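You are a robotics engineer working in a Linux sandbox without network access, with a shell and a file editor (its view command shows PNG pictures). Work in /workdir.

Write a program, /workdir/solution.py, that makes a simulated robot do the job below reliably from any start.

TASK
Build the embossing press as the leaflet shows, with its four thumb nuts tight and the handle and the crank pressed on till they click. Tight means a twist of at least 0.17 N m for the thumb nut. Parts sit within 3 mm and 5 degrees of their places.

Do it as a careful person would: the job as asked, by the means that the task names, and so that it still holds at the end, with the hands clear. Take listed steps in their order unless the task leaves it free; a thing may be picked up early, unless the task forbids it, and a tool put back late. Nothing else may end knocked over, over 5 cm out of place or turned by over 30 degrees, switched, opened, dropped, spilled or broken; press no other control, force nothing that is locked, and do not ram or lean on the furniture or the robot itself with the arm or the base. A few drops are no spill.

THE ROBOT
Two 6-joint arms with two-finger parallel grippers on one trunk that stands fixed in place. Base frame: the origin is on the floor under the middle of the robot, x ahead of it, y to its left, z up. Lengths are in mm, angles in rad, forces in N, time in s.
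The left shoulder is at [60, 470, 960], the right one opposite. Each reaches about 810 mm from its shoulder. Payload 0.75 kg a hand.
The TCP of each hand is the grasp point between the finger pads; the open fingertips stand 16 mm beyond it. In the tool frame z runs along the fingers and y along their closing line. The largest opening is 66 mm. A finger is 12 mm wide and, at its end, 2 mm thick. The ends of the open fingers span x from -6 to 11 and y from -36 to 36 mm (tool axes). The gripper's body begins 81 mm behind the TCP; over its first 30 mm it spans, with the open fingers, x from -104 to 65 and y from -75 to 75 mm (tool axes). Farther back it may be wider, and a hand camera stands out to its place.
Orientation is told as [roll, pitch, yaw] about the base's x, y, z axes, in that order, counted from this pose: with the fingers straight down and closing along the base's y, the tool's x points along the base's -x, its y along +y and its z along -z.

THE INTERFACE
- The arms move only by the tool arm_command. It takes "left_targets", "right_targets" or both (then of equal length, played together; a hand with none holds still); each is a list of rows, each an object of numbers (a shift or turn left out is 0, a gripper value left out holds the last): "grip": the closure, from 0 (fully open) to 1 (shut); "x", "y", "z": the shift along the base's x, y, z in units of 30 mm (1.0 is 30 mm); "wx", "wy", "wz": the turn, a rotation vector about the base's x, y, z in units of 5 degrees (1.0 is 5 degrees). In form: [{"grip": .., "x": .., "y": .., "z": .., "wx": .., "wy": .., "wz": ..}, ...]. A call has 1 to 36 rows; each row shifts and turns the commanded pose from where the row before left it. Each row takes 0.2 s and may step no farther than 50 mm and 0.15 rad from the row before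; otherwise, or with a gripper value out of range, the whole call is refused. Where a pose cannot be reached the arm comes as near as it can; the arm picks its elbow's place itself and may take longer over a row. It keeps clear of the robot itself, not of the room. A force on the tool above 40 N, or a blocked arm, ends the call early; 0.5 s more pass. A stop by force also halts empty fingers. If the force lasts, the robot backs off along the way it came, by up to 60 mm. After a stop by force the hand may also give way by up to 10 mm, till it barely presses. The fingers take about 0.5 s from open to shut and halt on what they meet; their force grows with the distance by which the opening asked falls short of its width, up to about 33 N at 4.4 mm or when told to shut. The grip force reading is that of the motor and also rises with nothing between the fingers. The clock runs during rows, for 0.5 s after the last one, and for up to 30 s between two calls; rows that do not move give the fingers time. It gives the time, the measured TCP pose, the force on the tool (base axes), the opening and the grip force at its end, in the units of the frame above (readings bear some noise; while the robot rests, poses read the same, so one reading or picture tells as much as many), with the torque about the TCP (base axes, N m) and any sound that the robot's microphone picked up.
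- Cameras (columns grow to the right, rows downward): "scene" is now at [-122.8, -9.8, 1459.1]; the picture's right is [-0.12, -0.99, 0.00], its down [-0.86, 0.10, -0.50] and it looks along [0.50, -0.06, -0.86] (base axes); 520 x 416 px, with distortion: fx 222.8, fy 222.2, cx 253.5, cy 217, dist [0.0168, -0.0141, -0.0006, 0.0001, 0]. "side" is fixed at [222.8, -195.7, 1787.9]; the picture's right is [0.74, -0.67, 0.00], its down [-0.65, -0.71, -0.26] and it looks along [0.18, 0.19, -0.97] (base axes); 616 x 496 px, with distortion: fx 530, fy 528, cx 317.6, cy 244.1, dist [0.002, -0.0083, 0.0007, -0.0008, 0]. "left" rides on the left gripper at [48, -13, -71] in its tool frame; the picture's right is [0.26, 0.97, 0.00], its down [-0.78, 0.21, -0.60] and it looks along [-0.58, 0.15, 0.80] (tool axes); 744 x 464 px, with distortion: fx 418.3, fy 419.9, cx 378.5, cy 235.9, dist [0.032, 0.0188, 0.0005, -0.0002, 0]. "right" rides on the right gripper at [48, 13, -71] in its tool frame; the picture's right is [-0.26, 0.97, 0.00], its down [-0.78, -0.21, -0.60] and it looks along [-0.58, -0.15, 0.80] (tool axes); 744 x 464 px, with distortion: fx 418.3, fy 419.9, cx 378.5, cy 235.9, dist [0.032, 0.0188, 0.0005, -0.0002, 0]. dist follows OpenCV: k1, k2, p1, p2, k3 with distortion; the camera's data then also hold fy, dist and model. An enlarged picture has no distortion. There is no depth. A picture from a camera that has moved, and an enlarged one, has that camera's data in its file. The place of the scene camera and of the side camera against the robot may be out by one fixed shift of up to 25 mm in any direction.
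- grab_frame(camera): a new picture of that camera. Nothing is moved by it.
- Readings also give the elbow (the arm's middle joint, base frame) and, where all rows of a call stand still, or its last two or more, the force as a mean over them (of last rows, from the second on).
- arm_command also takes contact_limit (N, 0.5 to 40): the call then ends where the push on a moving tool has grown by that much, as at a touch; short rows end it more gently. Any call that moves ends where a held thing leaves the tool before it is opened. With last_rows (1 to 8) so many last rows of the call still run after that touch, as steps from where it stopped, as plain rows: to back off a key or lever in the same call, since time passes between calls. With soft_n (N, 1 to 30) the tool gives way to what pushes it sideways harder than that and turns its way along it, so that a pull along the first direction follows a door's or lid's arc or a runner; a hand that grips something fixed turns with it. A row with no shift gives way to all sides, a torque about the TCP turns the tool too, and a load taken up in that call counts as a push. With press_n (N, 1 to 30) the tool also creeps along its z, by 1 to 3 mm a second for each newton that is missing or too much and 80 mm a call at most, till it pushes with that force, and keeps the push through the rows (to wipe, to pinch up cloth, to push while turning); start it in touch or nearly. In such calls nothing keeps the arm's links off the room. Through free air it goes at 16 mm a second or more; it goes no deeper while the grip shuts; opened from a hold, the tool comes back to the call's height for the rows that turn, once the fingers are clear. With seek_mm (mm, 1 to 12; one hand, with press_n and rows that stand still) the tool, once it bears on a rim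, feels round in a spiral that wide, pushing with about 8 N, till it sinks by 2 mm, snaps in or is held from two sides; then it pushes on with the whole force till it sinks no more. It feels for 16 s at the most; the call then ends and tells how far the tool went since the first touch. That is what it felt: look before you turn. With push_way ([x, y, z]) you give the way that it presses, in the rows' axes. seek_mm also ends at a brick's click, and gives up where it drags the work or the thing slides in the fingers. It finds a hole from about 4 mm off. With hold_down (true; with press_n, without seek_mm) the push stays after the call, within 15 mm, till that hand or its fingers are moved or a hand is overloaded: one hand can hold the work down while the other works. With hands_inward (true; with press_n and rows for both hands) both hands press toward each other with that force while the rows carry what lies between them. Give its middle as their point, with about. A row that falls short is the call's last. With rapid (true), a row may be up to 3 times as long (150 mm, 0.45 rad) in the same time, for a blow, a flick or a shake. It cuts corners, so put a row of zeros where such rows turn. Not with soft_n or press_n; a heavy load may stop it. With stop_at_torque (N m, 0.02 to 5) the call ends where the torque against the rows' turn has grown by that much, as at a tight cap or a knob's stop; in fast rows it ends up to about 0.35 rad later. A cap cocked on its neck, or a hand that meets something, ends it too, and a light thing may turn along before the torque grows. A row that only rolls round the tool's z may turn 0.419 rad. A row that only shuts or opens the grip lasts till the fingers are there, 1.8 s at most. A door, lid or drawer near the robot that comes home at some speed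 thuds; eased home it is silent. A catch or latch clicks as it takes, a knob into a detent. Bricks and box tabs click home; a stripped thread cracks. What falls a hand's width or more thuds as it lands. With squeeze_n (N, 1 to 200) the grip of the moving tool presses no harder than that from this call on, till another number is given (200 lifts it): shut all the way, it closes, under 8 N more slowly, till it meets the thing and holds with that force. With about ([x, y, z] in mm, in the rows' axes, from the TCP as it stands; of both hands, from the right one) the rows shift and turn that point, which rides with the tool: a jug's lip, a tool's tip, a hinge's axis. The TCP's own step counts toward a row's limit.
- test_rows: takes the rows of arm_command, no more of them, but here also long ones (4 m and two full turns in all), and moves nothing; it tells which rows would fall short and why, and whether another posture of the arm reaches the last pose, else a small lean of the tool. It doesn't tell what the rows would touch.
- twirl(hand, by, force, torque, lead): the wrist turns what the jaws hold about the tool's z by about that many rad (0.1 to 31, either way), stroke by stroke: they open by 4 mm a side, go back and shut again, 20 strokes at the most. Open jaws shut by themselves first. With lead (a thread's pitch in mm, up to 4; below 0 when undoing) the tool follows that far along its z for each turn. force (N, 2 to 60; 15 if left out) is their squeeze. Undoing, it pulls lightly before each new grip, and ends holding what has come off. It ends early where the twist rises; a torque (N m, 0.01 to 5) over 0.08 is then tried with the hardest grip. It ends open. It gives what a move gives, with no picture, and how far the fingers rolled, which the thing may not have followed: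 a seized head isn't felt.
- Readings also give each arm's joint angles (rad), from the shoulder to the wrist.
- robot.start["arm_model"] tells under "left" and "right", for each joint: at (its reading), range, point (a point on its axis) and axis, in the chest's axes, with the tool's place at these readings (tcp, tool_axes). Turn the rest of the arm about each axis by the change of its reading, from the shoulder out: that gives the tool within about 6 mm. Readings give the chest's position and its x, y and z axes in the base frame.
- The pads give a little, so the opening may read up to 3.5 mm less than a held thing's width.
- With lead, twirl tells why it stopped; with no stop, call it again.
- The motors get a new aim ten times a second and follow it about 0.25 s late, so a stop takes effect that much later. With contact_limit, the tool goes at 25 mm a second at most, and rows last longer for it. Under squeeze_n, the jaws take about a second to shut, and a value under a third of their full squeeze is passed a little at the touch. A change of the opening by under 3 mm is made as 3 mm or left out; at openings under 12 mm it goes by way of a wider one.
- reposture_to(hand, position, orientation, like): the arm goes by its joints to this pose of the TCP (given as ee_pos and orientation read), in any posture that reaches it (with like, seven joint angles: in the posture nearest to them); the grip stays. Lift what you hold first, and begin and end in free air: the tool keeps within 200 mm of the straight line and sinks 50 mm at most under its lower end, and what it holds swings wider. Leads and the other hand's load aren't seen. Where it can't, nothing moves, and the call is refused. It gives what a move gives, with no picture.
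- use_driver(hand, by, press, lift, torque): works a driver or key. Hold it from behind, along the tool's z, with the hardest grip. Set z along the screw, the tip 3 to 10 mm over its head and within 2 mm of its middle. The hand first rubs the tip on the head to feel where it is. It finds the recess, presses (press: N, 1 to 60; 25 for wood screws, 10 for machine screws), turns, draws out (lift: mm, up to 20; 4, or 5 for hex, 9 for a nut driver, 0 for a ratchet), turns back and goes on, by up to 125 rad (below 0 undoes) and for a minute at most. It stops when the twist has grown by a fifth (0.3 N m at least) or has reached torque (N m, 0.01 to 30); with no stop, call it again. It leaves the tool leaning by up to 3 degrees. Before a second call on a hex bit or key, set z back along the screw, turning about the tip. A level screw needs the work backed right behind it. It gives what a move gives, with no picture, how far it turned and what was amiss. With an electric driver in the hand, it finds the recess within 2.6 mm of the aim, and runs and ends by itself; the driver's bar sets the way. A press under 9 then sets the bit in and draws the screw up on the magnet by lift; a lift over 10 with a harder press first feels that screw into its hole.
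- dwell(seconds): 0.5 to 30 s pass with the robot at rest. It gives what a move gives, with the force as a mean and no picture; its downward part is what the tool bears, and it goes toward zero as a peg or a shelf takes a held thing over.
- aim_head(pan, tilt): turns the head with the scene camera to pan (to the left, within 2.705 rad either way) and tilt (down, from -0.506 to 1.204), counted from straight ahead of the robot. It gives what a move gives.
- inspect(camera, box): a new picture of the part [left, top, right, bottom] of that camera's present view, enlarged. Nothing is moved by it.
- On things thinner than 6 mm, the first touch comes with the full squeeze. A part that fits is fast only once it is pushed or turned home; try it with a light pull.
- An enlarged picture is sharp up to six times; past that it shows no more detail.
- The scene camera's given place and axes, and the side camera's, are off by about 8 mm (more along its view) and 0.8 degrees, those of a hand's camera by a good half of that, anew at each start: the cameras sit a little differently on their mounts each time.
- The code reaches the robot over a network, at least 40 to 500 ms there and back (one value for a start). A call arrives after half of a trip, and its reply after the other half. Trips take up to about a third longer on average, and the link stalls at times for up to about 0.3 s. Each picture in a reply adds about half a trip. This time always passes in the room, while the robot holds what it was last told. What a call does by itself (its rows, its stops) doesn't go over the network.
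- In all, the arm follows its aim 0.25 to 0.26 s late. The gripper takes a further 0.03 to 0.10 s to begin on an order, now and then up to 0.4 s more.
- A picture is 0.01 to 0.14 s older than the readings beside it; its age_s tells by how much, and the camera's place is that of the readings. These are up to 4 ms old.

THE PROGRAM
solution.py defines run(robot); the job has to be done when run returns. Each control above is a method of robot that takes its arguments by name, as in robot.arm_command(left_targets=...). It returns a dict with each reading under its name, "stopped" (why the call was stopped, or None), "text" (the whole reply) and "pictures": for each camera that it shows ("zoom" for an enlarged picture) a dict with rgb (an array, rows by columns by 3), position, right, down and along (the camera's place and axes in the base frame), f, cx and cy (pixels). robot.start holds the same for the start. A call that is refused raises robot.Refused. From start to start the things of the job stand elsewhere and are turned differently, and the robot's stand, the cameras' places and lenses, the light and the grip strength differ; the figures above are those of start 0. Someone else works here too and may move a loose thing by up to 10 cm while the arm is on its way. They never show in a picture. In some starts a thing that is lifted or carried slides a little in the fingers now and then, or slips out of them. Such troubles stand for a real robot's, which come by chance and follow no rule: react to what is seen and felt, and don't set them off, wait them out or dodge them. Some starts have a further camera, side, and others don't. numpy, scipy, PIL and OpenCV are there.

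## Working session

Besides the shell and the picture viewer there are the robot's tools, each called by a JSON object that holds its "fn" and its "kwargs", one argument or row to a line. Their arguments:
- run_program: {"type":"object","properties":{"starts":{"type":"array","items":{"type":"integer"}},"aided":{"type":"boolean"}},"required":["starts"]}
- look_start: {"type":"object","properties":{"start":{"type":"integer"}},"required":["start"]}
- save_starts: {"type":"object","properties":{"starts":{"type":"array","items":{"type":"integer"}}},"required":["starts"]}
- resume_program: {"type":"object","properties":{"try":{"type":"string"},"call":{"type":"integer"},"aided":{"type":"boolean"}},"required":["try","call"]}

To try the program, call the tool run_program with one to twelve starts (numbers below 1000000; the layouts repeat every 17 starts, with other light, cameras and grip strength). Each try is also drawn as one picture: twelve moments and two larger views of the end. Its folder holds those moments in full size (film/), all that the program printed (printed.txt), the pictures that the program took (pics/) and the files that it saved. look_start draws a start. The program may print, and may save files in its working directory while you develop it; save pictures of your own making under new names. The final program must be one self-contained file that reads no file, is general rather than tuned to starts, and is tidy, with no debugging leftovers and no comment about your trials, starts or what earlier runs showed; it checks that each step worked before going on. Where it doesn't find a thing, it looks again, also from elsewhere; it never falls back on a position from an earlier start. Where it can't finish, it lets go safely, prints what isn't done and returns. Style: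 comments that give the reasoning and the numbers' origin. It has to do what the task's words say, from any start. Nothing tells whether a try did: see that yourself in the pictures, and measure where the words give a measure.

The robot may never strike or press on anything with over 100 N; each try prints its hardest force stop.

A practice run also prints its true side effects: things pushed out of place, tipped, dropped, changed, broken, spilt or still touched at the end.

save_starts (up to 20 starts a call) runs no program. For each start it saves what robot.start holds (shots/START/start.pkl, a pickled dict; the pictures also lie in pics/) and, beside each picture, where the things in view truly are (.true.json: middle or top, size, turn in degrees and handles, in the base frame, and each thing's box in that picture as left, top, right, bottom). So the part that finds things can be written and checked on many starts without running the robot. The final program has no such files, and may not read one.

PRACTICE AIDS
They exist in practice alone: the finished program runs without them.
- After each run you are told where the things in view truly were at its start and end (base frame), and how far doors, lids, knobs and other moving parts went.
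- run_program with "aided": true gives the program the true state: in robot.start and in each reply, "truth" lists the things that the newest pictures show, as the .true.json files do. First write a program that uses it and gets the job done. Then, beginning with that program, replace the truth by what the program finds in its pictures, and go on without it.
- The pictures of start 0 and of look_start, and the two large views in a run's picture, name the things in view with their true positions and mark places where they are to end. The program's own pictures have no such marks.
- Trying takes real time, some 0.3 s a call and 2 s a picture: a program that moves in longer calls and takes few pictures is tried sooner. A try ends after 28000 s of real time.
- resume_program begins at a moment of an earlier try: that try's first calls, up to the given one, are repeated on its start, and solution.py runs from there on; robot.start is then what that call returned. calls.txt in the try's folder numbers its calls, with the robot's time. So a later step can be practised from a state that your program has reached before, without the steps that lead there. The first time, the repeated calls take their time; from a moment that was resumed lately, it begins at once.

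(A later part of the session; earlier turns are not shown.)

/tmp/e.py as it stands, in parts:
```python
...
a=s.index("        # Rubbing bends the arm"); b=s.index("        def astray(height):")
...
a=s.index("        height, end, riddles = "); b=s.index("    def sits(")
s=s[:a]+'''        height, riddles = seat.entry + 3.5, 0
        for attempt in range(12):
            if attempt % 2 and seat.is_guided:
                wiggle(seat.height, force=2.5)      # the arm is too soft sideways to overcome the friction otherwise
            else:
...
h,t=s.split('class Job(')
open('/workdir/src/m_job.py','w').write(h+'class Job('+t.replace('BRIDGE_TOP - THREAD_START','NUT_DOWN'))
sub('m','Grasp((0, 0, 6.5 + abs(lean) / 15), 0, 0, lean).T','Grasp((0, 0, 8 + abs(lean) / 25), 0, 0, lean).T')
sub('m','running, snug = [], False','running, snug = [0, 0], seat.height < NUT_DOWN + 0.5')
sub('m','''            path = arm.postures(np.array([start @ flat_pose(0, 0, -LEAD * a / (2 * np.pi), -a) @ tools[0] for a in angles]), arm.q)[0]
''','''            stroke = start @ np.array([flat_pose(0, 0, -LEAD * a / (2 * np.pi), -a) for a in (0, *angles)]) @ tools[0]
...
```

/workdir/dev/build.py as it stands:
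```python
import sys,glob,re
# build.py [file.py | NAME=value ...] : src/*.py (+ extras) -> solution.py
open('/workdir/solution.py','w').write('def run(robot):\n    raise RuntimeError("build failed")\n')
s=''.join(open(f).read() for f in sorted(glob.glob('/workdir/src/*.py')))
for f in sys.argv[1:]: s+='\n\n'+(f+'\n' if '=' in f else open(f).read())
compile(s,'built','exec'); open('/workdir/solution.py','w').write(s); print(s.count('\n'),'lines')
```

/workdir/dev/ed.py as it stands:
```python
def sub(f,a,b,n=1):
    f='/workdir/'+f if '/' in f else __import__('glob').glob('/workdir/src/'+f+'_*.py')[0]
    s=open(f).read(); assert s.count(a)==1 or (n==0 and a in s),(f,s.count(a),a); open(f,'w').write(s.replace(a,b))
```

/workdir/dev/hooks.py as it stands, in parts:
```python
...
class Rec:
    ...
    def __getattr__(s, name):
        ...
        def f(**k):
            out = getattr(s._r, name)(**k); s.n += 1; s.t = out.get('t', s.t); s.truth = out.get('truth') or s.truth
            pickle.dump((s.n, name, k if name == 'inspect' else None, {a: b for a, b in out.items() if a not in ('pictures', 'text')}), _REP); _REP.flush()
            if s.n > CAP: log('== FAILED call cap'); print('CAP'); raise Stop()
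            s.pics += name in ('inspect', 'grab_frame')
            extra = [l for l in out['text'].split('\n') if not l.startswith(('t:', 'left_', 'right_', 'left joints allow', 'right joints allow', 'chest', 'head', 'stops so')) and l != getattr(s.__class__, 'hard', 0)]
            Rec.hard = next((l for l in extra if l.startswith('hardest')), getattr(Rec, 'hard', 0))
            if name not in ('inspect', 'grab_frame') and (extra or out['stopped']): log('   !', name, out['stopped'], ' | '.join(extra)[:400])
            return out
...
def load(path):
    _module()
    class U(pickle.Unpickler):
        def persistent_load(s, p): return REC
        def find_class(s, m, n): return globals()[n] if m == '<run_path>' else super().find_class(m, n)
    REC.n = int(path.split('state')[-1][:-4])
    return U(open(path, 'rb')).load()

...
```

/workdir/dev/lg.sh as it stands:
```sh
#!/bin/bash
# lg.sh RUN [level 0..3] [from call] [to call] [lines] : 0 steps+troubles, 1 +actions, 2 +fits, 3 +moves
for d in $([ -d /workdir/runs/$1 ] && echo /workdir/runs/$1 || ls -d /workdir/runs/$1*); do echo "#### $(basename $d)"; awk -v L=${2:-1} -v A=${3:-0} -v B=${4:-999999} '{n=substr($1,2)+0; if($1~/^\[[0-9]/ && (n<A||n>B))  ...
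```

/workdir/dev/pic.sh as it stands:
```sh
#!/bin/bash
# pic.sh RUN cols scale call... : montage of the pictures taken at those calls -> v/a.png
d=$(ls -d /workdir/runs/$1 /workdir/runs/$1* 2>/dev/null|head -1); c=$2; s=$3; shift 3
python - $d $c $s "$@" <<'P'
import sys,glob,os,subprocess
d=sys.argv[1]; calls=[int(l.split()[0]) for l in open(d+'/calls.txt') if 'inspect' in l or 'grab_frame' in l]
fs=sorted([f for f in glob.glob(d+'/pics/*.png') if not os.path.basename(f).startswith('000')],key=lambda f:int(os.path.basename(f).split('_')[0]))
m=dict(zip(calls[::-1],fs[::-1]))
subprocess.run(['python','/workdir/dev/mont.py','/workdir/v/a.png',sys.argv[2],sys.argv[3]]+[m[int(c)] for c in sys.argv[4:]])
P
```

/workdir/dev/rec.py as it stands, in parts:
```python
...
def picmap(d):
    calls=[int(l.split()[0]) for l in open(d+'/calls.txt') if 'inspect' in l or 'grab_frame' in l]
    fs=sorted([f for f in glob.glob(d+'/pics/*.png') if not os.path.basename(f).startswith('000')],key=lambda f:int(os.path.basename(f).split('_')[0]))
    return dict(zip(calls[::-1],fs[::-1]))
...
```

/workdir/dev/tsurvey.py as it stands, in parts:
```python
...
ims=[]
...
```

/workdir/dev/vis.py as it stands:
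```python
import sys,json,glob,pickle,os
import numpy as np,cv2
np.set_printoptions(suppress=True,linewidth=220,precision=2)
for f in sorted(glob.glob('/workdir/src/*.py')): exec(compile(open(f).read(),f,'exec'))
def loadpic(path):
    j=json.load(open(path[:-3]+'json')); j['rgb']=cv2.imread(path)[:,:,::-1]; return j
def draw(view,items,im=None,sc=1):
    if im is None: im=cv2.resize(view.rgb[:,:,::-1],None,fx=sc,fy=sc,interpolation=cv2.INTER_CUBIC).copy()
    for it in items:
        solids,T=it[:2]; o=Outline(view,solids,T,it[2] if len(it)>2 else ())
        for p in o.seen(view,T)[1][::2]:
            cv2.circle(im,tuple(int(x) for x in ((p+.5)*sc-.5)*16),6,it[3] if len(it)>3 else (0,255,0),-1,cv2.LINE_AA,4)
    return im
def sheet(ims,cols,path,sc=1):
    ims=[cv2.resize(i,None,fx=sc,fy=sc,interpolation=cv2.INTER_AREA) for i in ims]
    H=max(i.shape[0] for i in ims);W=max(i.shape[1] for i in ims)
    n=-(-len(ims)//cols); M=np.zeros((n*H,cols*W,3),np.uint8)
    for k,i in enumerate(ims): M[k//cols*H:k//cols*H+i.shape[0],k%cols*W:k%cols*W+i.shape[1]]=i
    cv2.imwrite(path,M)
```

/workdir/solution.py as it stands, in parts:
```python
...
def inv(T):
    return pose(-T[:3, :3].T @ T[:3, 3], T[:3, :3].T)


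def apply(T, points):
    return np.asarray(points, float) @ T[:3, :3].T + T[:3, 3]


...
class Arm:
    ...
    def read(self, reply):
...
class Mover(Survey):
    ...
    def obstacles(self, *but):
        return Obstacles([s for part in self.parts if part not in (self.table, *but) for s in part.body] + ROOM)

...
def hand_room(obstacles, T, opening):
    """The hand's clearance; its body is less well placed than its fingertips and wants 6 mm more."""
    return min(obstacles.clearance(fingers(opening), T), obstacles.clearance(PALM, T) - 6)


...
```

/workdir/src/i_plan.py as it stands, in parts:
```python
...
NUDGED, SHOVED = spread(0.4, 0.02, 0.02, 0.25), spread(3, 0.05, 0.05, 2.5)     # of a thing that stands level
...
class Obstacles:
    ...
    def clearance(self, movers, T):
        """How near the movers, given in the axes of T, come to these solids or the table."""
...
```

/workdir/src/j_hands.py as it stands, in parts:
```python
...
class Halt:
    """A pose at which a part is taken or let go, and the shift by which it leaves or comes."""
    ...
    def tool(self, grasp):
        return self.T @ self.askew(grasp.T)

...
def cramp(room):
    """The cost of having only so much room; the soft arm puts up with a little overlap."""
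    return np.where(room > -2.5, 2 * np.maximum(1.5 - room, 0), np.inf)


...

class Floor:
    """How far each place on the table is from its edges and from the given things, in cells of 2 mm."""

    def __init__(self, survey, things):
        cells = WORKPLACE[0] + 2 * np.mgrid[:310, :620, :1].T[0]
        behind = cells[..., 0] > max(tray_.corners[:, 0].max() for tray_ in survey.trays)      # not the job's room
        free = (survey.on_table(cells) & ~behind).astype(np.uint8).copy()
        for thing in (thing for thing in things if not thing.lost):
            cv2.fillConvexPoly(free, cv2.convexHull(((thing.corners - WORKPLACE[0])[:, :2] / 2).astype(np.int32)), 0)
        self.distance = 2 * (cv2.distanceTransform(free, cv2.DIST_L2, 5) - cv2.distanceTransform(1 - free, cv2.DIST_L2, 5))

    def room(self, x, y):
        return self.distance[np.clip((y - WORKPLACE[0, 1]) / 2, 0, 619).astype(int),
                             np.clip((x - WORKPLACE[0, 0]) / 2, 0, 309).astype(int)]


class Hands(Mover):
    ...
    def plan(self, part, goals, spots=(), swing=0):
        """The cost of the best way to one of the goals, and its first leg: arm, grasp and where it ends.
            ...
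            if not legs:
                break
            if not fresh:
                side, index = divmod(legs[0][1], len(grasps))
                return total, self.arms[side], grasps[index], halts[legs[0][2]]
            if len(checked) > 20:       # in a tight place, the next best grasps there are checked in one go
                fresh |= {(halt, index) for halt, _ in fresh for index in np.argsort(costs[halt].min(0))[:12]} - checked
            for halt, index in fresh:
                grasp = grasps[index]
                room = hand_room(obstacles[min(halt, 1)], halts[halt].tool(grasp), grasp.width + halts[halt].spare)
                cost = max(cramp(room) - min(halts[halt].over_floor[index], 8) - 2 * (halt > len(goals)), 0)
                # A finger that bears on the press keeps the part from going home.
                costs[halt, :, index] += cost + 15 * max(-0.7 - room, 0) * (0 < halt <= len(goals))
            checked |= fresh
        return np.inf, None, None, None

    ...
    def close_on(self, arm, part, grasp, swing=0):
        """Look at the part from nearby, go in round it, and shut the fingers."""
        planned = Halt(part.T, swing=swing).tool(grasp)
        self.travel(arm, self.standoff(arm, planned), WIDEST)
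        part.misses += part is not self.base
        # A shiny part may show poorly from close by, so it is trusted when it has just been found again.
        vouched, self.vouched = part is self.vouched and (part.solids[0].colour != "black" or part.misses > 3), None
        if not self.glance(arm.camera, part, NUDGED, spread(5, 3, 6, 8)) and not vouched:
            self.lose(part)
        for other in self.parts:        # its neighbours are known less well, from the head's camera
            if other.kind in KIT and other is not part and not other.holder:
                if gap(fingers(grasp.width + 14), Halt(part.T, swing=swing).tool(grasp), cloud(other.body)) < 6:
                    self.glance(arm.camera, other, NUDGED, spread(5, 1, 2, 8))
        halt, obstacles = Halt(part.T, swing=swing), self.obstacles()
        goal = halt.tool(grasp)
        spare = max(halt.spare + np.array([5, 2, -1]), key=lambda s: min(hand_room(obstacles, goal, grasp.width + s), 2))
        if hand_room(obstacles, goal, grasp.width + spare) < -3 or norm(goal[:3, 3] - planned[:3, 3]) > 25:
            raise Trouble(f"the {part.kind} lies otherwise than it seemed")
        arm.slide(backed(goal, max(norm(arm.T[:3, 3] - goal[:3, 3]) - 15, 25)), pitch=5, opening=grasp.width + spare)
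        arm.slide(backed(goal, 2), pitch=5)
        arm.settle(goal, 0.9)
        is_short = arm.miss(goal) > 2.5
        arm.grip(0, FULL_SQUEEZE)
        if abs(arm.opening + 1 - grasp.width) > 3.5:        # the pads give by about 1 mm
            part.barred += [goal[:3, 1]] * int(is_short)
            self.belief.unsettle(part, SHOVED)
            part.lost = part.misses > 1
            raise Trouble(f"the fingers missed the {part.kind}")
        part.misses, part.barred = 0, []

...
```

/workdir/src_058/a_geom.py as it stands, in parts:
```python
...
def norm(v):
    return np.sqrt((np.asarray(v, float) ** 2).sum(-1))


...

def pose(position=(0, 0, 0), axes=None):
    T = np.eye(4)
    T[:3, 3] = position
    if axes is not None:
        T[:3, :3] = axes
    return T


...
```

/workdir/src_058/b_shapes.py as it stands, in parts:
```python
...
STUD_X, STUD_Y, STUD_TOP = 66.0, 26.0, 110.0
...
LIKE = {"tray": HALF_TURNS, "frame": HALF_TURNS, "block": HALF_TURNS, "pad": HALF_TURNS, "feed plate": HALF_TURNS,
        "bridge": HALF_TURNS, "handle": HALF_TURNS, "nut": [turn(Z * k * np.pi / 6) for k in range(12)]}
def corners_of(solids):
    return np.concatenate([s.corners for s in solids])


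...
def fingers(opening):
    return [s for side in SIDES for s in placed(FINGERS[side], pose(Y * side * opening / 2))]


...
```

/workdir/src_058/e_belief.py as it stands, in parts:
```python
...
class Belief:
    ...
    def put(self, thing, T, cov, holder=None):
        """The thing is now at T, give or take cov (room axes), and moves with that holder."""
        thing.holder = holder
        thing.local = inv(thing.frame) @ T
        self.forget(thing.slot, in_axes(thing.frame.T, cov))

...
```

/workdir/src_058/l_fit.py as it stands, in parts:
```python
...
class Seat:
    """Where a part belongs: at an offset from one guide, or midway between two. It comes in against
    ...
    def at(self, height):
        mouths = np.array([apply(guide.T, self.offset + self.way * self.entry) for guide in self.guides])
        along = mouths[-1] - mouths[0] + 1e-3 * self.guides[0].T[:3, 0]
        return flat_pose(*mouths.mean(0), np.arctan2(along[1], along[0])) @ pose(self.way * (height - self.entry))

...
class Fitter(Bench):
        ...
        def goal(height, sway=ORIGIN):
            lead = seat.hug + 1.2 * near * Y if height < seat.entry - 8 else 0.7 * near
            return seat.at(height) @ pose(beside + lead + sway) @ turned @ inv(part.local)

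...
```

```bash
cd /workdir && cat > dev/where.py <<'EOF'
# where.py RUN from to x y z : montage of all pictures between those calls that contain the point
import sys,glob,os,json,cv2,numpy as np
d='/workdir/runs/'+sys.argv[1]; a,b=int(sys.argv[2]),int(sys.argv[3]); P=np.array(list(map(float,sys.argv[4:7])))
calls=[int(l.split()[0]) for l in open(d+'/calls.txt') if 'inspect' in l or 'grab_frame' in l]
fs=sorted([f for f in glob.glob(d+'/pics/*.png') if not os.path.basename(f).startswith('000')],key=lambda f:int(os.path.basename(f).split('_')[0]))
m=dict(zip(calls[::-1],fs[::-1])); ims=[]
for c in sorted(m):
    if not a<=c<=b: continue
    j=json.load(open(m[c][:-3]+'json')); im=cv2.imread(m[c]); v=P-np.array(j['position'])
    z=v@j['along']
    if z<20: continue
    u,w=j['cx']+j['f']*(v@j['right'])/z,j['cy']+j['f']*(v@j['down'])/z
    if 0<u<im.shape[1] and 0<w<im.shape[0]:
        cv2.circle(im,(int(u),int(w)),6,(255,0,255),1); im=cv2.resize(im,(325,203),interpolation=cv2.INTER_AREA); cv2.putText(im,str(c),(3,14),0,0.5,(0,255,255),1); ims.append(im)
print(len(ims))
if len(ims)>12: ims=[ims[int(i)] for i in np.linspace(0,len(ims)-1,12)]
while len(ims)%4: ims.append(ims[0]*0)
cv2.imwrite('/workdir/v/a.png',np.vstack([np.hstack(ims[i:i+4]) for i in range(0,len(ims),4)]))
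EOF
python dev/where.py 058_start60 527 760 560 50 755; dev/lg.sh 058_start60 3 728 742 40 | grep -v fit | cut -c1-150
```

```text
15
#### 058_start60
[728 1090s] study True rel [0.6 -0.9 -0.2] h -0.2 tilt 0.2 yaw 0.1 F[4 5 -1] w65.9
[728 1090s] == STEP 17 mount nut cpu 103
[728 1090s] take nut20 left lean 5 sw 0 at [331.6 77.2 753.3] room 1.9
[729 1096s] mv l 9 free [0.1 -0.4 -1.2 -0.2 -0 -0] F[1 0 3] w65.9 tw -0.02
[731 1101s] mv l 19 free [0.9 -1.6 2.8 -0 -0.1 0.1] F[-4 4 1] w38.1 tw -0.04
[732 1103s] mv l 8 free [0.3 0.9 -0.6 -0.2 -0 0.2] F[1 -1 2] w38.1 tw -0.01
[733 1104s] mv l 1 free [-0.3 0.1 -0.6 -0.1 0.1 -0.3] F[-4 3 1] w38.1 tw -0.00
[734 1106s] shut want 23.6 F[-2 4 3] w24.0 miss [-0.3 -0 -0.3 -0.2 0.1 -0.9]
[735 1108s] mv l 7 [-0.9 2 -6.1 0.5 0.3 -0.9] F[2 -1 -6] w24.0 tw -0.15
[736 1108s] insert left lean 22
[737 1111s] mv r 13 free [-3.1 1.2 3.2 0.2 -0.4 0.2] F[3 1 2] w65.9 tw -0.01
[738 1117s] mv l 26 free [0.3 1.1 -0.6 0.1 0 0.3] F[0 -0 2] w24.0 tw 0.01
[739 1123s] mv r 26 free [3.3 -2.1 -2.2 0.1 -0.4 -0.7] F[-7 -2 -0] w65.9 tw -0.04
[741 1123s] study True rel [-0.5 -0.4 18.6] h 18.6 tilt 0.3 yaw 59.9 F[1 -2 2] w23.8
[742 1125s] mv l 2 free [0.4 0.3 -1.6 0.1 0.1 -0.1] F[5 -8 -1] w23.8 tw 0.01
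```

View /workdir/v/a.png

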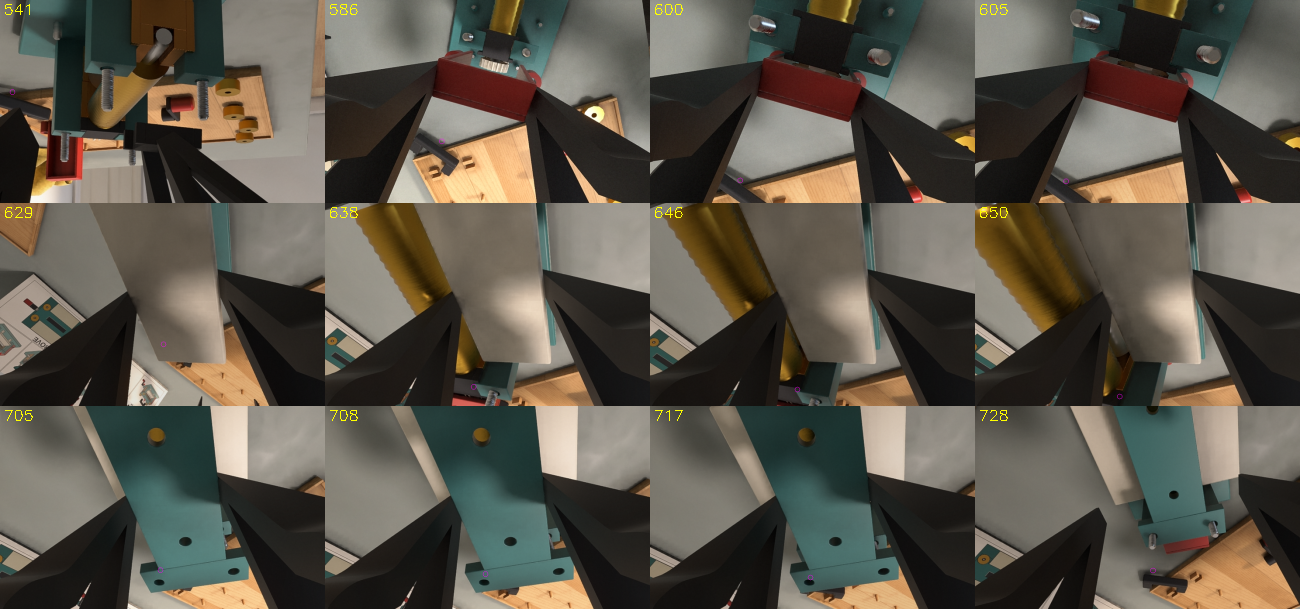

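```bash
cd /workdir && ls runs/058_start60/o | awk -F_ '$1>=729 && $1<=741'; dev/pic.sh 058_start60 2 0.8 730 736; grep -n "def tray" -A14 src/b_shapes.py; grep -n "GROUND" src/*.py | head
```

```text
(370, 1190, 3)
28:def tray(*holders):
29-    return joined(box((-155, 155), (-130, 130), (0, TRAY_FLOOR), "wood", pitch=5),
30-                  *[box((a * 151, a * 155), (-130, 130), (TRAY_FLOOR, 10), "wood", pitch=4) for a in SIDES],
31-                  *[box((-151, 151), (b * 126, b * 130), (TRAY_FLOOR, 10), "wood", pitch=4) for b in SIDES], *holders)
32-
33-
34-SHAPES = {
35-    "base": joined(
36-        box((-102, 84), (-62, 62), (2, PLATE_TOP), "teal", 2.0, pitch=3), box((-80, 60), (-40, 40), (0, 2), "teal", pitch=80),
37-        *[rod(Z, (a * STUD_X, b * STUD_Y, 0), (PLATE_TOP, STUD_TOP), 2.5, "steel", (0, 0.8), pitch=3)
38-          for a, b in PAIRS],
39-        *[rod(Z, (a * FEED_X, b * FEED_Y, 0), (PLATE_TOP, PIN_TOP), 2.3, "steel", (0, 0.8)) for a, b in PAIRS],
40-        *[rod(Z, (GUARD_X, b * GUARD_Y, 0), (PLATE_TOP, PIN_TOP), 2.3, "steel", (0, 0.8)) for b in SIDES]),
41-    "frame": joined(
42-        *[box((-8, 8), (b * 13.2, b * 36), (0, FRAME_HEIGHT), "teal", 0.05, [(0, b * STUD_Y, 3.3)]) for b in SIDES],
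src/g_sight.py:9:GROUND = ("table", "tray", "small parts' tray")
src/g_sight.py:63:        solids += [s for part in self.parts if part is not thing and part.kind not in GROUND for s in part.body]
src/i_plan.py:197:        screens = [blinds + [s for part in self.parts if part is not thing and part.kind not in GROUND for s in part.body]
```

View /workdir/v/a.png

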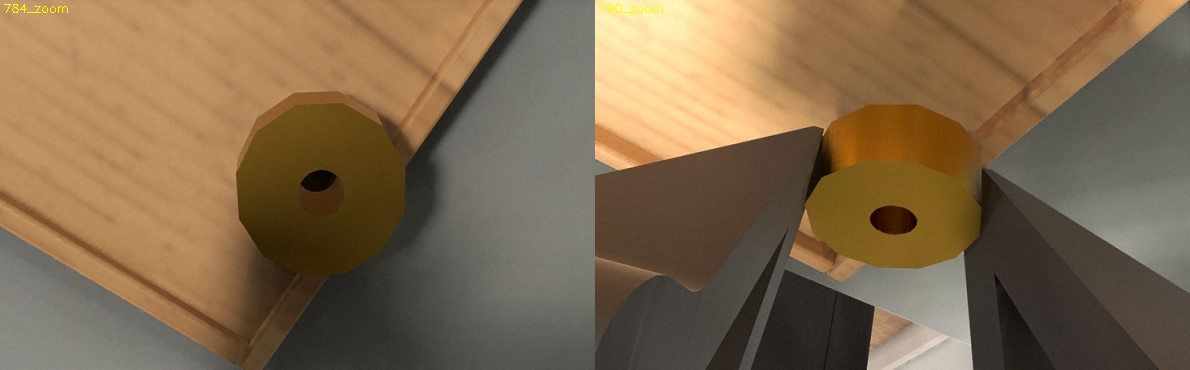

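```bash
cd /workdir && cat /tmp/ld.py; grep -n '"nut"' src/b_shapes.py; cat > /tmp/t1.py <<'EOF'
exec(open('/tmp/ld.py').read())
job=load('/workdir/runs/058_start60/state755.pkl')
import numpy as np
np.set_printoptions(precision=1,suppress=True)
g=globals()
arm=job.arms[0]; nut=[p for p in job.parts if p.kind=='nut' and p in job.homes][0]
T=job.homes[nut][0].T; tool=T@arm.grasp.T
import solution as S
ob=job.obstacles(nut)
print(T, job.trays[0].T[:3,3], S.apply(S.inv(job.trays[0].T),T[:3,3]))
for w in (23.6,26,28,32.6,37.6):
    print(w,S.hand_room(ob,tool,w))
c=S.apply(S.inv(job.trays[0].T)@tool,S.corners_of(S.fingers(23.6)))
print(c[c[:,2]<16])
EOF
python /tmp/t1.py
```

```text
import os,sys,glob
os.chdir('/tmp')
exec(open('/workdir/dev/vis.py').read()); exec(open('/workdir/dev/hooks.py').read())
class B: start={}; Refused=Exception
Rec(B)
63:    "nut": joined(rod(Z, ORIGIN, (4, 14), 12.2, "yellow", bore=3.3, pitch=1.5), rod(Z, ORIGIN, (0, 4), 6, "yellow")),
79:       "block": 4, "nut": 4, "handle": 1, "pad": 2}       # tall and plain ones first, as they hide the others
82:RESTS = {"frame": [Z, X, Y, -Z], "block": [Z, -Z, X, Y], "pad": [Z, X, Y], "nut": [Z, -Z, X],
88:        "bridge": HALF_TURNS, "handle": HALF_TURNS, "nut": [turn(Z * k * np.pi / 6) for k in range(12)]}
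[[  1.   -0.1  -0.  333.9]
 [  0.1   1.    0.   75.5]
 [  0.   -0.    1.  748.1]
 [  0.    0.    0.    1. ]] [451.7 195.4 740. ] [-117.8 -120.     7.7]
23.6 0.17401601287052415
26 1.2911343948444127
28 1.5016654104380234
32.6 3.5840785050605746
37.6 3.562373435789141
[[-127.9 -111.1   13.3]
 [-119.4 -107.8    9.6]
 [-128.7 -109.3   13.3]
 [-120.1 -106.     9.6]
 [-119.3 -133.3   13.5]
 [-110.7 -129.9    9.8]
 [-118.5 -135.1   13.5]
 [-110.  -131.8    9.9]]
```

```bash
cd /workdir && cat > /tmp/e1.py <<'EOF'
exec(open('dev/ed.py').read())
sub('j', '''

class Floor:
''', '''

def catches(others, T, width):
    """Whether the fingers, as they shut on a part, come up against one of the others, such as a tray's rim."""
    return others.clearance(fingers(width), T) < min(others.clearance(fingers(width + 9), T) - 0.7, 2.5)


class Floor:
''')
sub('j', '''                grasp = grasps[index]
                room = hand_room(obstacles[min(halt, 1)], halts[halt].tool(grasp), grasp.width + halts[halt].spare)
                cost = max(cramp(room) - min(halts[halt].over_floor[index], 8) - 2 * (halt > len(goals)), 0)
''', '''                tool, width = halts[halt].tool(grasps[index]), widths[index]
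                room = hand_room(obstacles[min(halt, 1)], tool, width + halts[halt].spare)
                cost = max(cramp(room) - min(halts[halt].over_floor[index], 8) - 2 * (halt > len(goals)), 0)
                cost += 7 * (halt == 0 and catches(obstacles[1], tool, width))
''')
sub('j', '''        halt, obstacles = Halt(part.T, swing=swing), self.obstacles()
''', '''        halt, obstacles, others = Halt(part.T, swing=swing), self.obstacles(), self.obstacles(part)
''')
sub('j', '''        if hand_room(obstacles, goal, grasp.width + spare) < -3 or norm(goal[:3, 3] - planned[:3, 3]) > 25:
''', '''        if (hand_room(obstacles, goal, grasp.width + spare) < -3 or norm(goal[:3, 3] - planned[:3, 3]) > 25
                or catches(others, goal, grasp.width) > catches(others, planned, grasp.width)):
''')
EOF
python /tmp/e1.py; grep -n "def fingers" -B2 -A16 src/b_shapes.py; cat dev/hooks.py | grep -n "take\|close_on" | cut -c1-220
```

```text
124-
125-@functools.cache
126:def fingers(opening):
127-    return [s for side in SIDES for s in placed(FINGERS[side], pose(Y * side * opening / 2))]
128-
129-
130-# The rest of a hand: the fingers' rail, the housings on both sides, and the wrist.
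131-PALM = [box((-40, 40), (-75, 75), (-125, -81), "black"),
132-        box((-104, -30), (-26, 26), (-150, -70), "black"), box((25, 68), (-35, 35), (-115, -64), "black"),
133-        box((-45, 45), (-45, 45), (-235, -125), "black")]
79:_wrap(Hands, 'close_on', lambda s, arm, part, g, sw=0: log(' take', pid(s, part), arm.name, 'lean %.0f' % (lean_of(part.T @ g.T) / DEG), 'sw', sw, 'at', part.middle, 'room %.1f' % hand_room(s.obstacles(part), part.T @
83:_wrap(Hands, 'take', None, lambda s, r, arm, part, g, sw: setattr(arm, 'l0', part.local))
```

```bash
cd /workdir && python dev/build.py dev/hooks.py MAXSET=8 STOP=18 "RESUME='/workdir/runs/058_start60/state728.pkl'" && grep -n "STOP" dev/hooks.py | cut -c1-200
```

```text
2884 lines
107:RESUME = STOP = None; MAXSET = 4; SKIP = ()
115:    if STOP is not None and k >= STOP: save(self, k); raise Stop()
```

{"fn": "resume_program", "kwargs": {
  "try": "058_start60",
  "call": 728
}}

```text
start 60: the program ran to its end; ended at 1157 s after 41 calls; force stops 0; side effects: none; picture: runs/059_start60/film.png
truly, at the start (base frame, mm): press base middle [476.0, -101.0, 795.0], turned -95.0 degrees; side frame middle [553.0, 292.0, 782.0], turned -90.0 degrees; side frame middle [553.0, 234.0, 782.0], turned -90.0 degrees; bronze bearing block middle [455.0, 288.0, 760.0], turned -7.0 degrees; bronze bearing block middle [467.0, 231.0, 760.0], turned -90.0 degrees; bronze bearing block middle [467.0, 169.0, 760.0], turned -90.0 degrees; bronze bearing block middle [415.0, 38.0, 754.0], turned -93.0 degrees; pressure pad middle [401.0, 293.0, 751.0], turned -90.0 degrees; pressure pad middle [401.0, 231.0, 751.0], turned -90.0 degrees; plain steel roller middle [576.0, -385.0, 762.0], turned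 0.0 degrees; ribbed brass roller middle [520.0, -376.0, 762.0], turned 0.0 degrees; feed plate middle [317.0, -328.0, 764.0], turned 1.0 degrees; feed plate middle [347.0, -442.0, 766.0], turned -90.0 degrees; gear guard middle [553.0, 170.0, 784.0], turned -90.0 degrees; top bridge middle [441.0, -380.0, 759.0], turned -90.0 degrees; thumb nut middle [339.0, 293.0, 753.0], turned -90.0 degrees
truly, at the end (base frame, mm): press base middle [385.0, -92.0, 795.0], turned -125.0 degrees; side frame middle [418.0, -44.0, 792.0], turned -125.0 degrees; side frame middle [342.0, -154.0, 792.0], turned -125.0 degrees; bronze bearing block middle [342.0, -153.0, 776.0], turned 55.0 degrees; bronze bearing block middle [417.0, -43.0, 804.0], turned 55.0 degrees; bronze bearing block middle [341.0, -154.0, 804.0], turned -125.0 degrees; bronze bearing block middle [417.0, -45.0, 776.0], turned -125.0 degrees; pressure pad middle [342.0, -153.0, 823.0], turned 55.0 degrees; pressure pad middle [418.0, -44.0, 823.0], turned 55.0 degrees; plain steel roller middle [376.0, -103.0, 784.0], turned -35.0 degrees; ribbed brass roller middle [382.0, -94.0, 812.0], turned 145.0 degrees; feed plate middle [413.0, -122.0, 776.0], turned 55.0 degrees; feed plate middle [348.0, -77.0, 776.0], turned 55.0 degrees; gear guard middle [430.0, -27.0, 794.0], turned -125.0 degrees; top bridge middle [379.0, -99.0, 833.0], turned 55.0 degrees; thumb nut middle [339.0, 293.0, 753.0], turned -90.0 degrees
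```

```bash
cd /workdir; dev/lg.sh 059 3 0 9999 200 | grep -v "fit . \(base\|frame\|guard\|bridge\)" | head -28 | cut -c1-150
```

```text
#### 059_start60
[729 1092s] mv l 1 [0 0.1 -0.2 -0.1 -0.1 -0.2] F[0 -1 0] w65.9 tw 0.03
[730 1093s] mv r 1 [0.1 0.3 -0.8 0.1 0 0] F[-1 -1 -2] w65.9 tw 0.00
[730 1093s] == STEP 17 mount nut cpu 2
[730 1093s] refind base0 [383.9 -97 795]
[731 1098s] mv l 19 free [0.1 -0.4 2.6 -0.6 -0.5 -0.2] F[3 -2 2] w65.9 tw -0.00
[732 1101s] mv r 13 free [-1.2 -0.5 2.2 0.2 -0.5 -0.1] F[4 1 1] w65.9 tw -0.01
[733 1101s] found [383.2 -96.4 794.9] up [-0 0 1]
[733 1101s] take nut19 left lean 22 sw 0 at [335.6 164.9 753] room 1.9
[734 1106s] mv l 12 free [-1.7 -0.1 -3.4 0.5 0.5 0.4] F[-1 0 2] w65.9 tw -0.00
[735 1106s] fit l nut q 0.92 n 85 d [1.3 -0.8 1.3 -0.1 -0.2 0]
[736 1108s] mv l 4 free [1 0 1 0 -0.2 -0.1] F[-2 2 2] w32.1 tw -0.05
[737 1110s] mv l 7 free [0.4 0.5 -0.3 -0.2 0.1 -0.4] F[-1 2 2] w32.1 tw -0.05
[738 1110s] mv l 1 free [-1 1.2 -1.5 0.1 0.3 -0.2] F[-0 0 2] w32.1 tw -0.00
[739 1111s] mv l 1 free [0.8 -0.2 -0.4 -0 -0.1 0.5] F[1 -0 -4] w32.1 tw -0.00
[740 1113s] shut want 23.6 F[1 -1 -0] w23.2 miss [0.8 -0.8 -0.2 -0.3 -0.1 0.6]
[741 1115s] mv l 7 [0.4 0 -0.2 -0 -0 0.1] F[1 -1 -3] w23.2 tw -0.01
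[742 1115s] fit l nut q 0.91 n 85 d [0.8 -0.5 0.4 -0.2 0.8 0]
[742 1115s] insert left lean 22
[745 1132s] mv l 43 free [-1.1 -0.1 0.5 -0 -0.3 -0.3] F[-1 0 1] w23.2 tw 0.02
[746 1138s] mv r 26 free [1.2 1.8 -0.8 0.2 -0.3 -0.2] F[-7 -2 0] w65.9 tw 0.03
[748 1138s] fit r nut q 0.91 n 121 d [0.2 0 -0.2 0.9 -0 0]
[748 1138s] fit l nut q 0.96 n 85 d [-0.1 0.1 -0 -0 0 -0]
[748 1138s] study True rel [0.9 -2.1 20.5] h 20.5 tilt 0.9 yaw 29.8 F[-2 2 0] w23.0
[749 1140s] mv l 2 free [-2 -2 2.6 -0.1 0.3 -0.1] F[1 -3 2] w23.0 tw -0.00
[750 1141s] mv l 1 free [-0.9 1.4 -3.4 0.3 0.2 0.1] F[4 -8 -0] w23.0 tw -0.01
[751 1142s] mv l 1 free [-1.2 0 -0.9 -0.1 0.3 -0.1] F[-2 4 -2] w23.0 tw 0.03
[752 1143s] mv l 1 free [-0.3 -0.8 2.5 -0.2 0.1 -0] F[-5 7 -1] w23.0 tw 0.00
```

```bash
cd /workdir && cat > /tmp/t1.py <<'EOF'
exec(open('/tmp/ld.py').read())
import numpy as np
np.set_printoptions(precision=2,suppress=True)
job=load('/workdir/runs/058_start60/state755.pkl')
arm=job.arms[0]; nut=[p for p in job.parts if p.kind=='nut' and p in job.homes][0]
T=job.homes[nut][0].T; tool=T@arm.grasp.T; k=job.parts.index(nut)
print('executed grasp catches',catches(job.obstacles(nut),tool,23.6))
job=load('/workdir/runs/058_start60/state728.pkl'); nut=job.parts[k]
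seat=Seat('nut',[job.base],(STUD_X,STUD_Y,102.7),STUD_TOP-102.7)
for name,P in (('tilted',nut.T),('upright',T)):
    job.belief.put(nut,P,NUDGED)
    for job.setbacks in (0,1,2,3):
        goals=[Halt(seat.at(0)@like,seat.outward*seat.hover,spare=2) for like in LIKE['nut']]
        c,a,g,h=job.plan(nut,goals); t=nut.T@g.T
        print(name,round(float(c),1),a.name,'line',t[:3,1],'catches',catches(job.obstacles(nut),t,23.6),catches(job.obstacles(nut),T@g.T,23.6))
EOF
python /tmp/t1.py
```

```text
executed grasp catches True
tilted 12.8 left line [ 0.53 -0.84  0.13] catches False True
tilted 12.9 left line [ 0.53 -0.84  0.13] catches False True
tilted 13.2 left line [ 0.53 -0.84  0.13] catches False True
tilted 14.1 right line [-0.53  0.84 -0.13] catches False False
upright 12.0 right line [-0.92  0.4  -0.01] catches False False
upright 12.5 right line [-0.99 -0.11 -0.01] catches False False
upright 12.0 right line [-0.92  0.4  -0.01] catches False False
upright 12.1 right line [-0.92  0.4  -0.01] catches False False
```

```bash
cd /workdir && awk 'length>120{n++} END{print n}' src/*.py; awk 'length>125{n++} END{print n}' src/*.py; cat src/a_geom.py src/b_shapes.py
```

```text
40
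13
import functools
import itertools
from contextlib import suppress

import cv2
import numpy as np
from scipy.ndimage import map_coordinates
from scipy.optimize import least_squares
from scipy.spatial import ConvexHull
from scipy.spatial.transform import Rotation

# ----------------------------------------------------------------------------------------------
# Poses: 4 x 4 matrices in mm. A "step" is a shift and a rotation vector, both in the outer axes,
# the turn being about the pose's own origin.
# ----------------------------------------------------------------------------------------------

X, Y, Z = np.eye(3)
DEG = np.pi / 180


def rot(vector):
    return cv2.Rodrigues(np.asarray(vector, float))[0]


def rotvec(matrix):
    return Rotation.from_matrix(matrix[:3, :3]).as_rotvec()


def norm(v):
    return np.sqrt((np.asarray(v, float) ** 2).sum(-1))


def unit(v):
    return np.asarray(v, float) / np.maximum(norm(v), 1e-9)[..., None]


def wrap(angle, period=2 * np.pi):
    return (angle + period / 2) % period - period / 2


def pose(position=(0, 0, 0), axes=None):
    T = np.eye(4)
    T[:3, 3] = position
    if axes is not None:
        T[:3, :3] = axes
    return T


def flat_pose(x, y, z, yaw=0.0):
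    return pose((x, y, z), rot(Z * yaw))


def turn(vector):
    return pose(axes=rot(vector))


def yaw_of(T):
    return np.arctan2(T[1, 0], T[0, 0])


def inv(T):
    return pose(-T[:3, :3].T @ T[:3, 3], T[:3, :3].T)


def apply(T, points):
    return np.asarray(points, float) @ T[:3, :3].T + T[:3, 3]


def shifted(T, shift):
    return pose(T[:3, 3] + shift, T[:3, :3])


def stepped(T, step):
    return pose(T[:3, 3] + step[:3], rot(step[3:]) @ T[:3, :3])


def step_between(A, B):
    return np.r_[B[:3, 3] - A[:3, 3], rotvec(B[:3, :3] @ A[:3, :3].T)]


def skew(v):
    return np.array([[0, -v[2], v[1]], [v[2], 0, -v[0]], [-v[1], v[0], 0]])


def spread(xy, z, tilt, yaw):
    """Covariance of a step from standard deviations in mm and degrees."""
    return np.diag(np.array([xy, xy, z, tilt * DEG, tilt * DEG, yaw * DEG]) ** 2)


def in_axes(R, cov):
    """The covariance of a step, after its axes have been turned by R."""
    both = np.kron(np.eye(2), R[:3, :3])
    return both @ cov @ both.T


# ----------------------------------------------------------------------------------------------
# Shapes: unions of convex solids, which give edges to look for, hide edges, and collide.
# ----------------------------------------------------------------------------------------------

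class Solid:
    """A convex solid: bounding planes (outward normal, offset), and samples of its edges.

    An edge sample is [point, tangent, normal 1, normal 2, radius]. The point lies on the axis of
    the edge's rounding, so the side of a rod is just an edge with no faces and a large radius.
    """

    def __init__(self, planes, edges, corners, colour):
        self.planes = np.asarray(planes, float)
        self.edges = np.asarray(edges, float).reshape(-1, 13)
        self.corners = np.asarray(corners, float)
        self.colour = colour
        self.middle = self.corners.mean(0)
        self.reach = norm(self.corners - self.middle).max()

    def moved(self, T):
        R = T[:3, :3]
        normals = self.planes[:, :3] @ R.T
        edges = self.edges.copy()
        edges[:, :12] = (edges[:, :12].reshape(-1, 3) @ R.T).reshape(-1, 12)
        edges[:, :3] += T[:3, 3]
        return Solid(np.c_[normals, self.planes[:, 3] + normals @ T[:3, 3]], edges,
                     apply(T, self.corners), self.colour)


def line_samples(a, b, n1, n2, radius, pitch):
    count = max(1, int(round(norm(b - a) / pitch)))
    return [np.r_[a + (b - a) * (i + 0.5) / count, unit(b - a), n1, n2, radius] for i in range(count)]


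def ring_samples(centre, axis, radius, is_hole, pitch):
    """The rim of a rod or of a hole in a face whose normal is axis. A hole shows only with its face."""
    u = np.roll(axis, 1)
    v = np.cross(axis, u)
    count = max(12, int(2 * np.pi * radius / pitch))
    spokes = [u * np.cos(a) + v * np.sin(a) for a in (np.arange(count) + 0.5) * 2 * np.pi / count]
    return [np.r_[centre + radius * s, np.cross(axis, s), axis, axis if is_hole else s, 0] for s in spokes]


def box(xs, ys, zs, colour, rounding=0.2, holes=(), pitch=2.0):
    """A box with rounded edges; holes are (x, y, radius) and go through it along z."""
    lo, hi = np.sort(np.array([xs, ys, zs], float), axis=1).T
    ends = np.array([lo + rounding, hi - rounding])
    edges = []
    for along, i, j in itertools.product(range(3), (0, 1), (0, 1)):
        first, second = (along + 1) % 3, (along + 2) % 3
        a, b = ends.copy()
        a[first] = b[first] = ends[i, first]
        a[second] = b[second] = ends[j, second]
        edges += line_samples(a, b, np.eye(3)[first] * (2 * i - 1), np.eye(3)[second] * (2 * j - 1), rounding, pitch)
    for x, y, radius in holes:
        edges += ring_samples(np.array([x, y, hi[2]]), Z, radius, True, 1.2)
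        edges += ring_samples(np.array([x, y, lo[2]]), -Z, radius, True, 1.2)
    planes = np.r_[np.c_[np.eye(3), hi], np.c_[-np.eye(3), -lo]]
    return Solid(planes, edges, list(itertools.product(*zip(lo, hi))), colour)


def rod(axis, through, span, radius, colour, bevel=(0, 0), bore=0, pitch=2.0):
    """A round rod along one of the part's axes; its two ends may be bevelled, and it may be bored."""
    ends = [np.asarray(through, float) + axis * s for s in span]
    edges = []
    for end, way, cut in zip(ends, (-axis, axis), bevel):
        edges += ring_samples(end, way, radius - cut, False, 0.75 * pitch)
        if bore:
            edges += ring_samples(end, way, bore, True, 1.2)
    a, b = ends[0] + axis * bevel[0], ends[1] - axis * bevel[1]
    none = np.zeros(3)
    edges += line_samples(a, b, none, none, radius, pitch) + line_samples(b, a, none, none, radius, pitch)
    u = np.roll(axis, 1)
    spokes = [u * np.cos(k * np.pi / 6) + np.cross(axis, u) * np.sin(k * np.pi / 6) for k in range(12)]
    planes = [np.r_[s, s @ ends[0] + radius] for s in spokes]
    planes += [np.r_[-axis, -axis @ ends[0]], np.r_[axis, axis @ ends[1]]]
    return Solid(planes, edges, [end + radius * s for end in ends for s in spokes], colour)


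def hull(corners, colour, pitch=1.5):
    corners = np.asarray(corners, float)
    faces = ConvexHull(corners)
    edges = []
    for i, neighbours in enumerate(faces.neighbors):
        for j in neighbours[neighbours > i]:
            n1, n2 = faces.equations[i, :3], faces.equations[j, :3]
            if n1 @ n2 < 0.97:
                a, b = corners[np.intersect1d(faces.simplices[i], faces.simplices[j])]
                edges += line_samples(a, b, n1, n2, 0, pitch)
    return Solid(np.unique(faces.equations.round(5), axis=0) * [1, 1, 1, -1], edges, corners, colour)


def depth_in(solids, points):
    """How deep each point lies in the union; outside it is minus the distance, underrated at corners."""
    depth = np.full(len(points), -1e3)
    for solid in solids:
        depth = np.maximum(depth, (solid.planes[:, 3] - points @ solid.planes[:, :3].T).min(1))
    return depth


def hidden(solids, points, eye, owners=None, margin=-0.15):
    """Which points have a solid between them and the eye. A point's own solid doesn't count."""
    result = np.zeros(len(points), bool)
    rays = eye - points
    lengths = norm(rays)
    rays = rays / lengths[:, None]
    for index, solid in enumerate(solids):
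        offset = solid.middle - points
        nearest = np.clip((offset * rays).sum(1), 0, lengths)
        near = (norm(offset - nearest[:, None] * rays) < solid.reach + margin) & ~result
        if owners is not None:
            near &= owners != index
        if not near.any():
            continue
        room = solid.planes[:, 3] + margin - points[near] @ solid.planes[:, :3].T
        rate = rays[near] @ solid.planes[:, :3].T
        rate[np.abs(rate) < 1e-9] = 1e-9
        meet = room / rate
        enter = np.maximum(np.where(rate < 0, meet, -1e9).max(1), 0.5)
        leave = np.minimum(np.where(rate > 0, meet, 1e9).min(1), lengths[near])
        result[near] = enter < leave
    return result


def joined(*solids):
    """One part from several solids: edges that lie in a seam or inside it are dropped."""
    for solid in solids:
        e = solid.edges
        others = [s for s in solids if s is not solid]
        keep = np.ones(len(e), bool)
        for out, back in ((e[:, 6:9], e[:, 9:12]), (e[:, 9:12], e[:, 6:9])):
            keep &= depth_in(others, e[:, :3] + out * (e[:, 12:] + 0.4) + back * (e[:, 12:] - 0.4)) < 0
        solid.edges = e[keep | ((e[:, 6:9] == e[:, 9:12]).all(1))]
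    return list(solids)


def placed(solids, T):
    return [solid.moved(T) for solid in solids]


# ----------------------------------------------------------------------------------------------
# The kit. Sizes (mm) were measured on the parts in enlarged pictures. Every part's own axes are
# those it has in the press: x along the rollers toward the crank, z up, the origin under its
# middle (rollers and crank: on the axis).
# ----------------------------------------------------------------------------------------------

SIDES = (-1, 1)
PAIRS = list(itertools.product(SIDES, SIDES))
ORIGIN = np.zeros(3)
STUD_X, STUD_Y, STUD_TOP = 66.0, 26.0, 110.0
PLATE_TOP, PIN_TOP = 16.0, 26.3
FEED_X, FEED_Y, GUARD_X, GUARD_Y = 36.0, 39.0, -88.2, 28.0
FRAME_HEIGHT, SILL, BLOCK_HEIGHT, AXLE = 73.0, 6.0, 28.0, 22.3
TRAY_FLOOR = 6.0


def guide_lips(height, colour):
    return [box((a * 8.7, a * 11.6), (b * 12.5, b * 17), (0, height), colour, pitch=1.5) for a, b in PAIRS]


def roller(colour, radius, end):
    return [rod(X, ORIGIN, (-54, 54), radius, colour), rod(X, ORIGIN, (-80, -54), 5, "steel"),
            rod(X, ORIGIN, (54, end), 5, "steel"), rod(X, ORIGIN, (-88, -80), 15, "white")]


def tray(*holders):
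    return joined(box((-155, 155), (-130, 130), (0, TRAY_FLOOR), "wood", pitch=5),
                  *[box((a * 151, a * 155), (-130, 130), (TRAY_FLOOR, 10), "wood", pitch=4) for a in SIDES],
                  *[box((-151, 151), (b * 126, b * 130), (TRAY_FLOOR, 10), "wood", pitch=4) for b in SIDES], *holders)


SHAPES = {
    "base": joined(
        box((-102, 84), (-62, 62), (2, PLATE_TOP), "teal", 2.0, pitch=3), box((-80, 60), (-40, 40), (0, 2), "teal", pitch=80),
        *[rod(Z, (a * STUD_X, b * STUD_Y, 0), (PLATE_TOP, STUD_TOP), 2.5, "steel", (0, 0.8), pitch=3)
          for a, b in PAIRS],
        *[rod(Z, (a * FEED_X, b * FEED_Y, 0), (PLATE_TOP, PIN_TOP), 2.3, "steel", (0, 0.8)) for a, b in PAIRS],
        *[rod(Z, (GUARD_X, b * GUARD_Y, 0), (PLATE_TOP, PIN_TOP), 2.3, "steel", (0, 0.8)) for b in SIDES]),
    "frame": joined(
        *[box((-8, 8), (b * 13.2, b * 36), (0, FRAME_HEIGHT), "teal", 0.05, [(0, b * STUD_Y, 3.3)]) for b in SIDES],
        box((-8, 8), (-13.2, 13.2), (0, SILL), "teal", 0.05)),
    "block": joined(
        box((-11.6, 11.6), (-5.6, 5.6), (0, 17.3), "bronze", pitch=1.5),
        *[box((-11.6, 11.6), (b * 5.6, b * 12.5), (0, BLOCK_HEIGHT), "bronze", pitch=1.5) for b in SIDES],
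        *guide_lips(BLOCK_HEIGHT, "bronze")),
    "pad": joined(box((-11.6, 11.6), (-12.5, 12.5), (0, 10), "black", pitch=1.5), *guide_lips(10, "black")),
    "steel roller": joined(*roller("steel", 13.5, 83), rod(X, ORIGIN, (83, 99), 4, "steel", (0, 1))),
    "brass roller": joined(*roller("brass", 13.2, 80)),
    "guard": joined(
        box((-8.5, -5.5), (-20.5, 20.5), (0, 76), "red", 0.6),
        box((-5.5, 8.5), (-20.5, 20.5), (74, 76), "red", 0.6),
        *[box((-5.5, 8.5), (b * 18.5, b * 20.5), (0, 74), "red", 0.6) for b in SIDES],
        *[rod(Z, (-0.5, b * GUARD_Y, 0), (0, 14), 7, "red", bore=3.3) for b in SIDES]),
    "feed plate": joined(
        box((-50, 50), (-22, 22), (31, 41), "white", 1.0),
        *[rod(Z, (a * FEED_X, 0, 0), (0, 31), 7, "white", bore=3.3) for a in SIDES]),
    "bridge": joined(
        box((-52, 52), (-22, 22), (0, 8), "teal", holes=[(a * 30, 0, 3.4) for a in SIDES]),
        *[box((a * 52, a * 78), (-36, 36), (0, 8), "teal", holes=[(a * STUD_X, b * STUD_Y, 3.5) for b in SIDES])
          for a in SIDES]),
    "nut": joined(rod(Z, ORIGIN, (4, 14), 12.2, "yellow", bore=3.3, pitch=1.5), rod(Z, ORIGIN, (0, 4), 6, "yellow")),
    "handle": joined(
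        box((-38.2, 38.2), (-7, 7), (21.3, 31), "black", 2.5),
        *[box((a * 22.2, a * 37.8), (-7, 7), (0, 23.3), "black", 1.2) for a in SIDES],
        *[rod(Z, (a * 30, 0, 0), (-6.5, 0), 2.8, "black", (0.3, 0)) for a in SIDES]),
    "crank": joined(
        rod(X, ORIGIN, (0, 14.2), 8, "black", bore=4.3),
        box((14.2, 20.2), (-7.8, 7.8), (-41, 8), "black", 2),
        rod(X, (0, 0, -33), (20.2, 44.2), 7.8, "red", (0, 2.3))),
    "tray": tray(),
    "small parts' tray": tray(*[box((x - 6, x + 6), (b * 3.5 - 93, b * 8.5 - 93), (TRAY_FLOOR, 13), "wood")
                                for x in (68, 128) for b in SIDES]),
    "leaflet": placed([box((0, 3), (-210, 210), (0, 310), "white", pitch=8)], turn(Y * 32 * DEG)),
    "table": [box((0, 700), (-400, 400), (-25, 0), "steel", pitch=8)],     # its origin is on the near edge
}
KIT = {"frame": 2, "guard": 1, "bridge": 1, "feed plate": 2, "brass roller": 1, "steel roller": 1, "crank": 1,
       "block": 4, "nut": 4, "handle": 1, "pad": 2}       # tall and plain ones first, as they hide the others

# Which of a part's directions can be up when it lies by itself; the first are those in which it is laid out.
RESTS = {"frame": [Z, X, Y, -Z], "block": [Z, -Z, X, Y], "pad": [Z, X, Y], "nut": [Z, -Z, X],
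         "crank": [Y, -Y, (0.92, 0, 0.4)], "guard": [Z, X, -X, (0, 0.98, 0.2), (0, -0.98, 0.2)],
         "feed plate": [Z, -Z, (0, 0.9, 0.42), (0.975, 0, 0.22)], "handle": [Y, Z, -Z]}
# The turns after which a part is as before.
HALF_TURNS = [np.eye(4), turn(Z * np.pi)]
LIKE = {"tray": HALF_TURNS, "frame": HALF_TURNS, "block": HALF_TURNS, "pad": HALF_TURNS, "feed plate": HALF_TURNS,
        "bridge": HALF_TURNS, "handle": HALF_TURNS, "nut": [turn(Z * k * np.pi / 6) for k in range(12)]}


def corners_of(solids):
    return np.concatenate([s.corners for s in solids])


def middle_of(solids):
    corners = corners_of(solids)
    return (corners.min(0) + corners.max(0)) / 2


def resting(kind, up, place, yaw):
    """The pose of a part that lies with that direction up, its middle over the place."""
    axis = np.cross(up, Z)
    R = rot(Z * yaw) @ rot((unit(axis) if axis.any() else X) * np.arccos(unit(up)[2]))
    corners = corners_of(SHAPES[kind]) @ R.T
    low, high = corners.min(0), corners.max(0)
    return pose(place - np.r_[(low + high)[:2] / 2, low[2]], R)


TIP = 16.0      # the fingertips stand this far beyond the TCP


def finger(side):
    """A shut finger in the tool's axes, as the hand camera shows it: a wedge, its knuckle and its foot."""
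    wedge = [(-1.3, 0.1, TIP), (8.6, 0.1, TIP), (-1.3, 2.05, TIP), (8.6, 2.05, TIP),
             (-26.7, 7.1, -56.7), (23.5, 7.1, -56.4), (-26.7, 18.3, -56.7), (23.5, 32.4, -56.4)]
    knuckle = [(16.3 + 11.3 * np.cos(a), y, -50.5 + 11.3 * np.sin(a))
               for a in np.linspace(-0.9, 1.3, 6) for y in (6.7, 26.5)] + [(3, 6.7, -66), (3, 26.5, -66)]
    foot = box((-30, 28), (side * 7, side * 35), (-81, -58), "black")
    return [hull(np.array(corners) * (1, side, 1), "black") for corners in (wedge, knuckle)] + [foot]


FINGERS = {side: finger(side) for side in SIDES}


@functools.cache
def fingers(opening):
    return [s for side in SIDES for s in placed(FINGERS[side], pose(Y * side * opening / 2))]


# The rest of a hand: the fingers' rail, the housings on both sides, and the wrist.
PALM = [box((-40, 40), (-75, 75), (-125, -81), "black"),
        box((-104, -30), (-26, 26), (-150, -70), "black"), box((25, 68), (-35, 35), (-115, -64), "black"),
        box((-45, 45), (-45, 45), (-235, -125), "black")]
```

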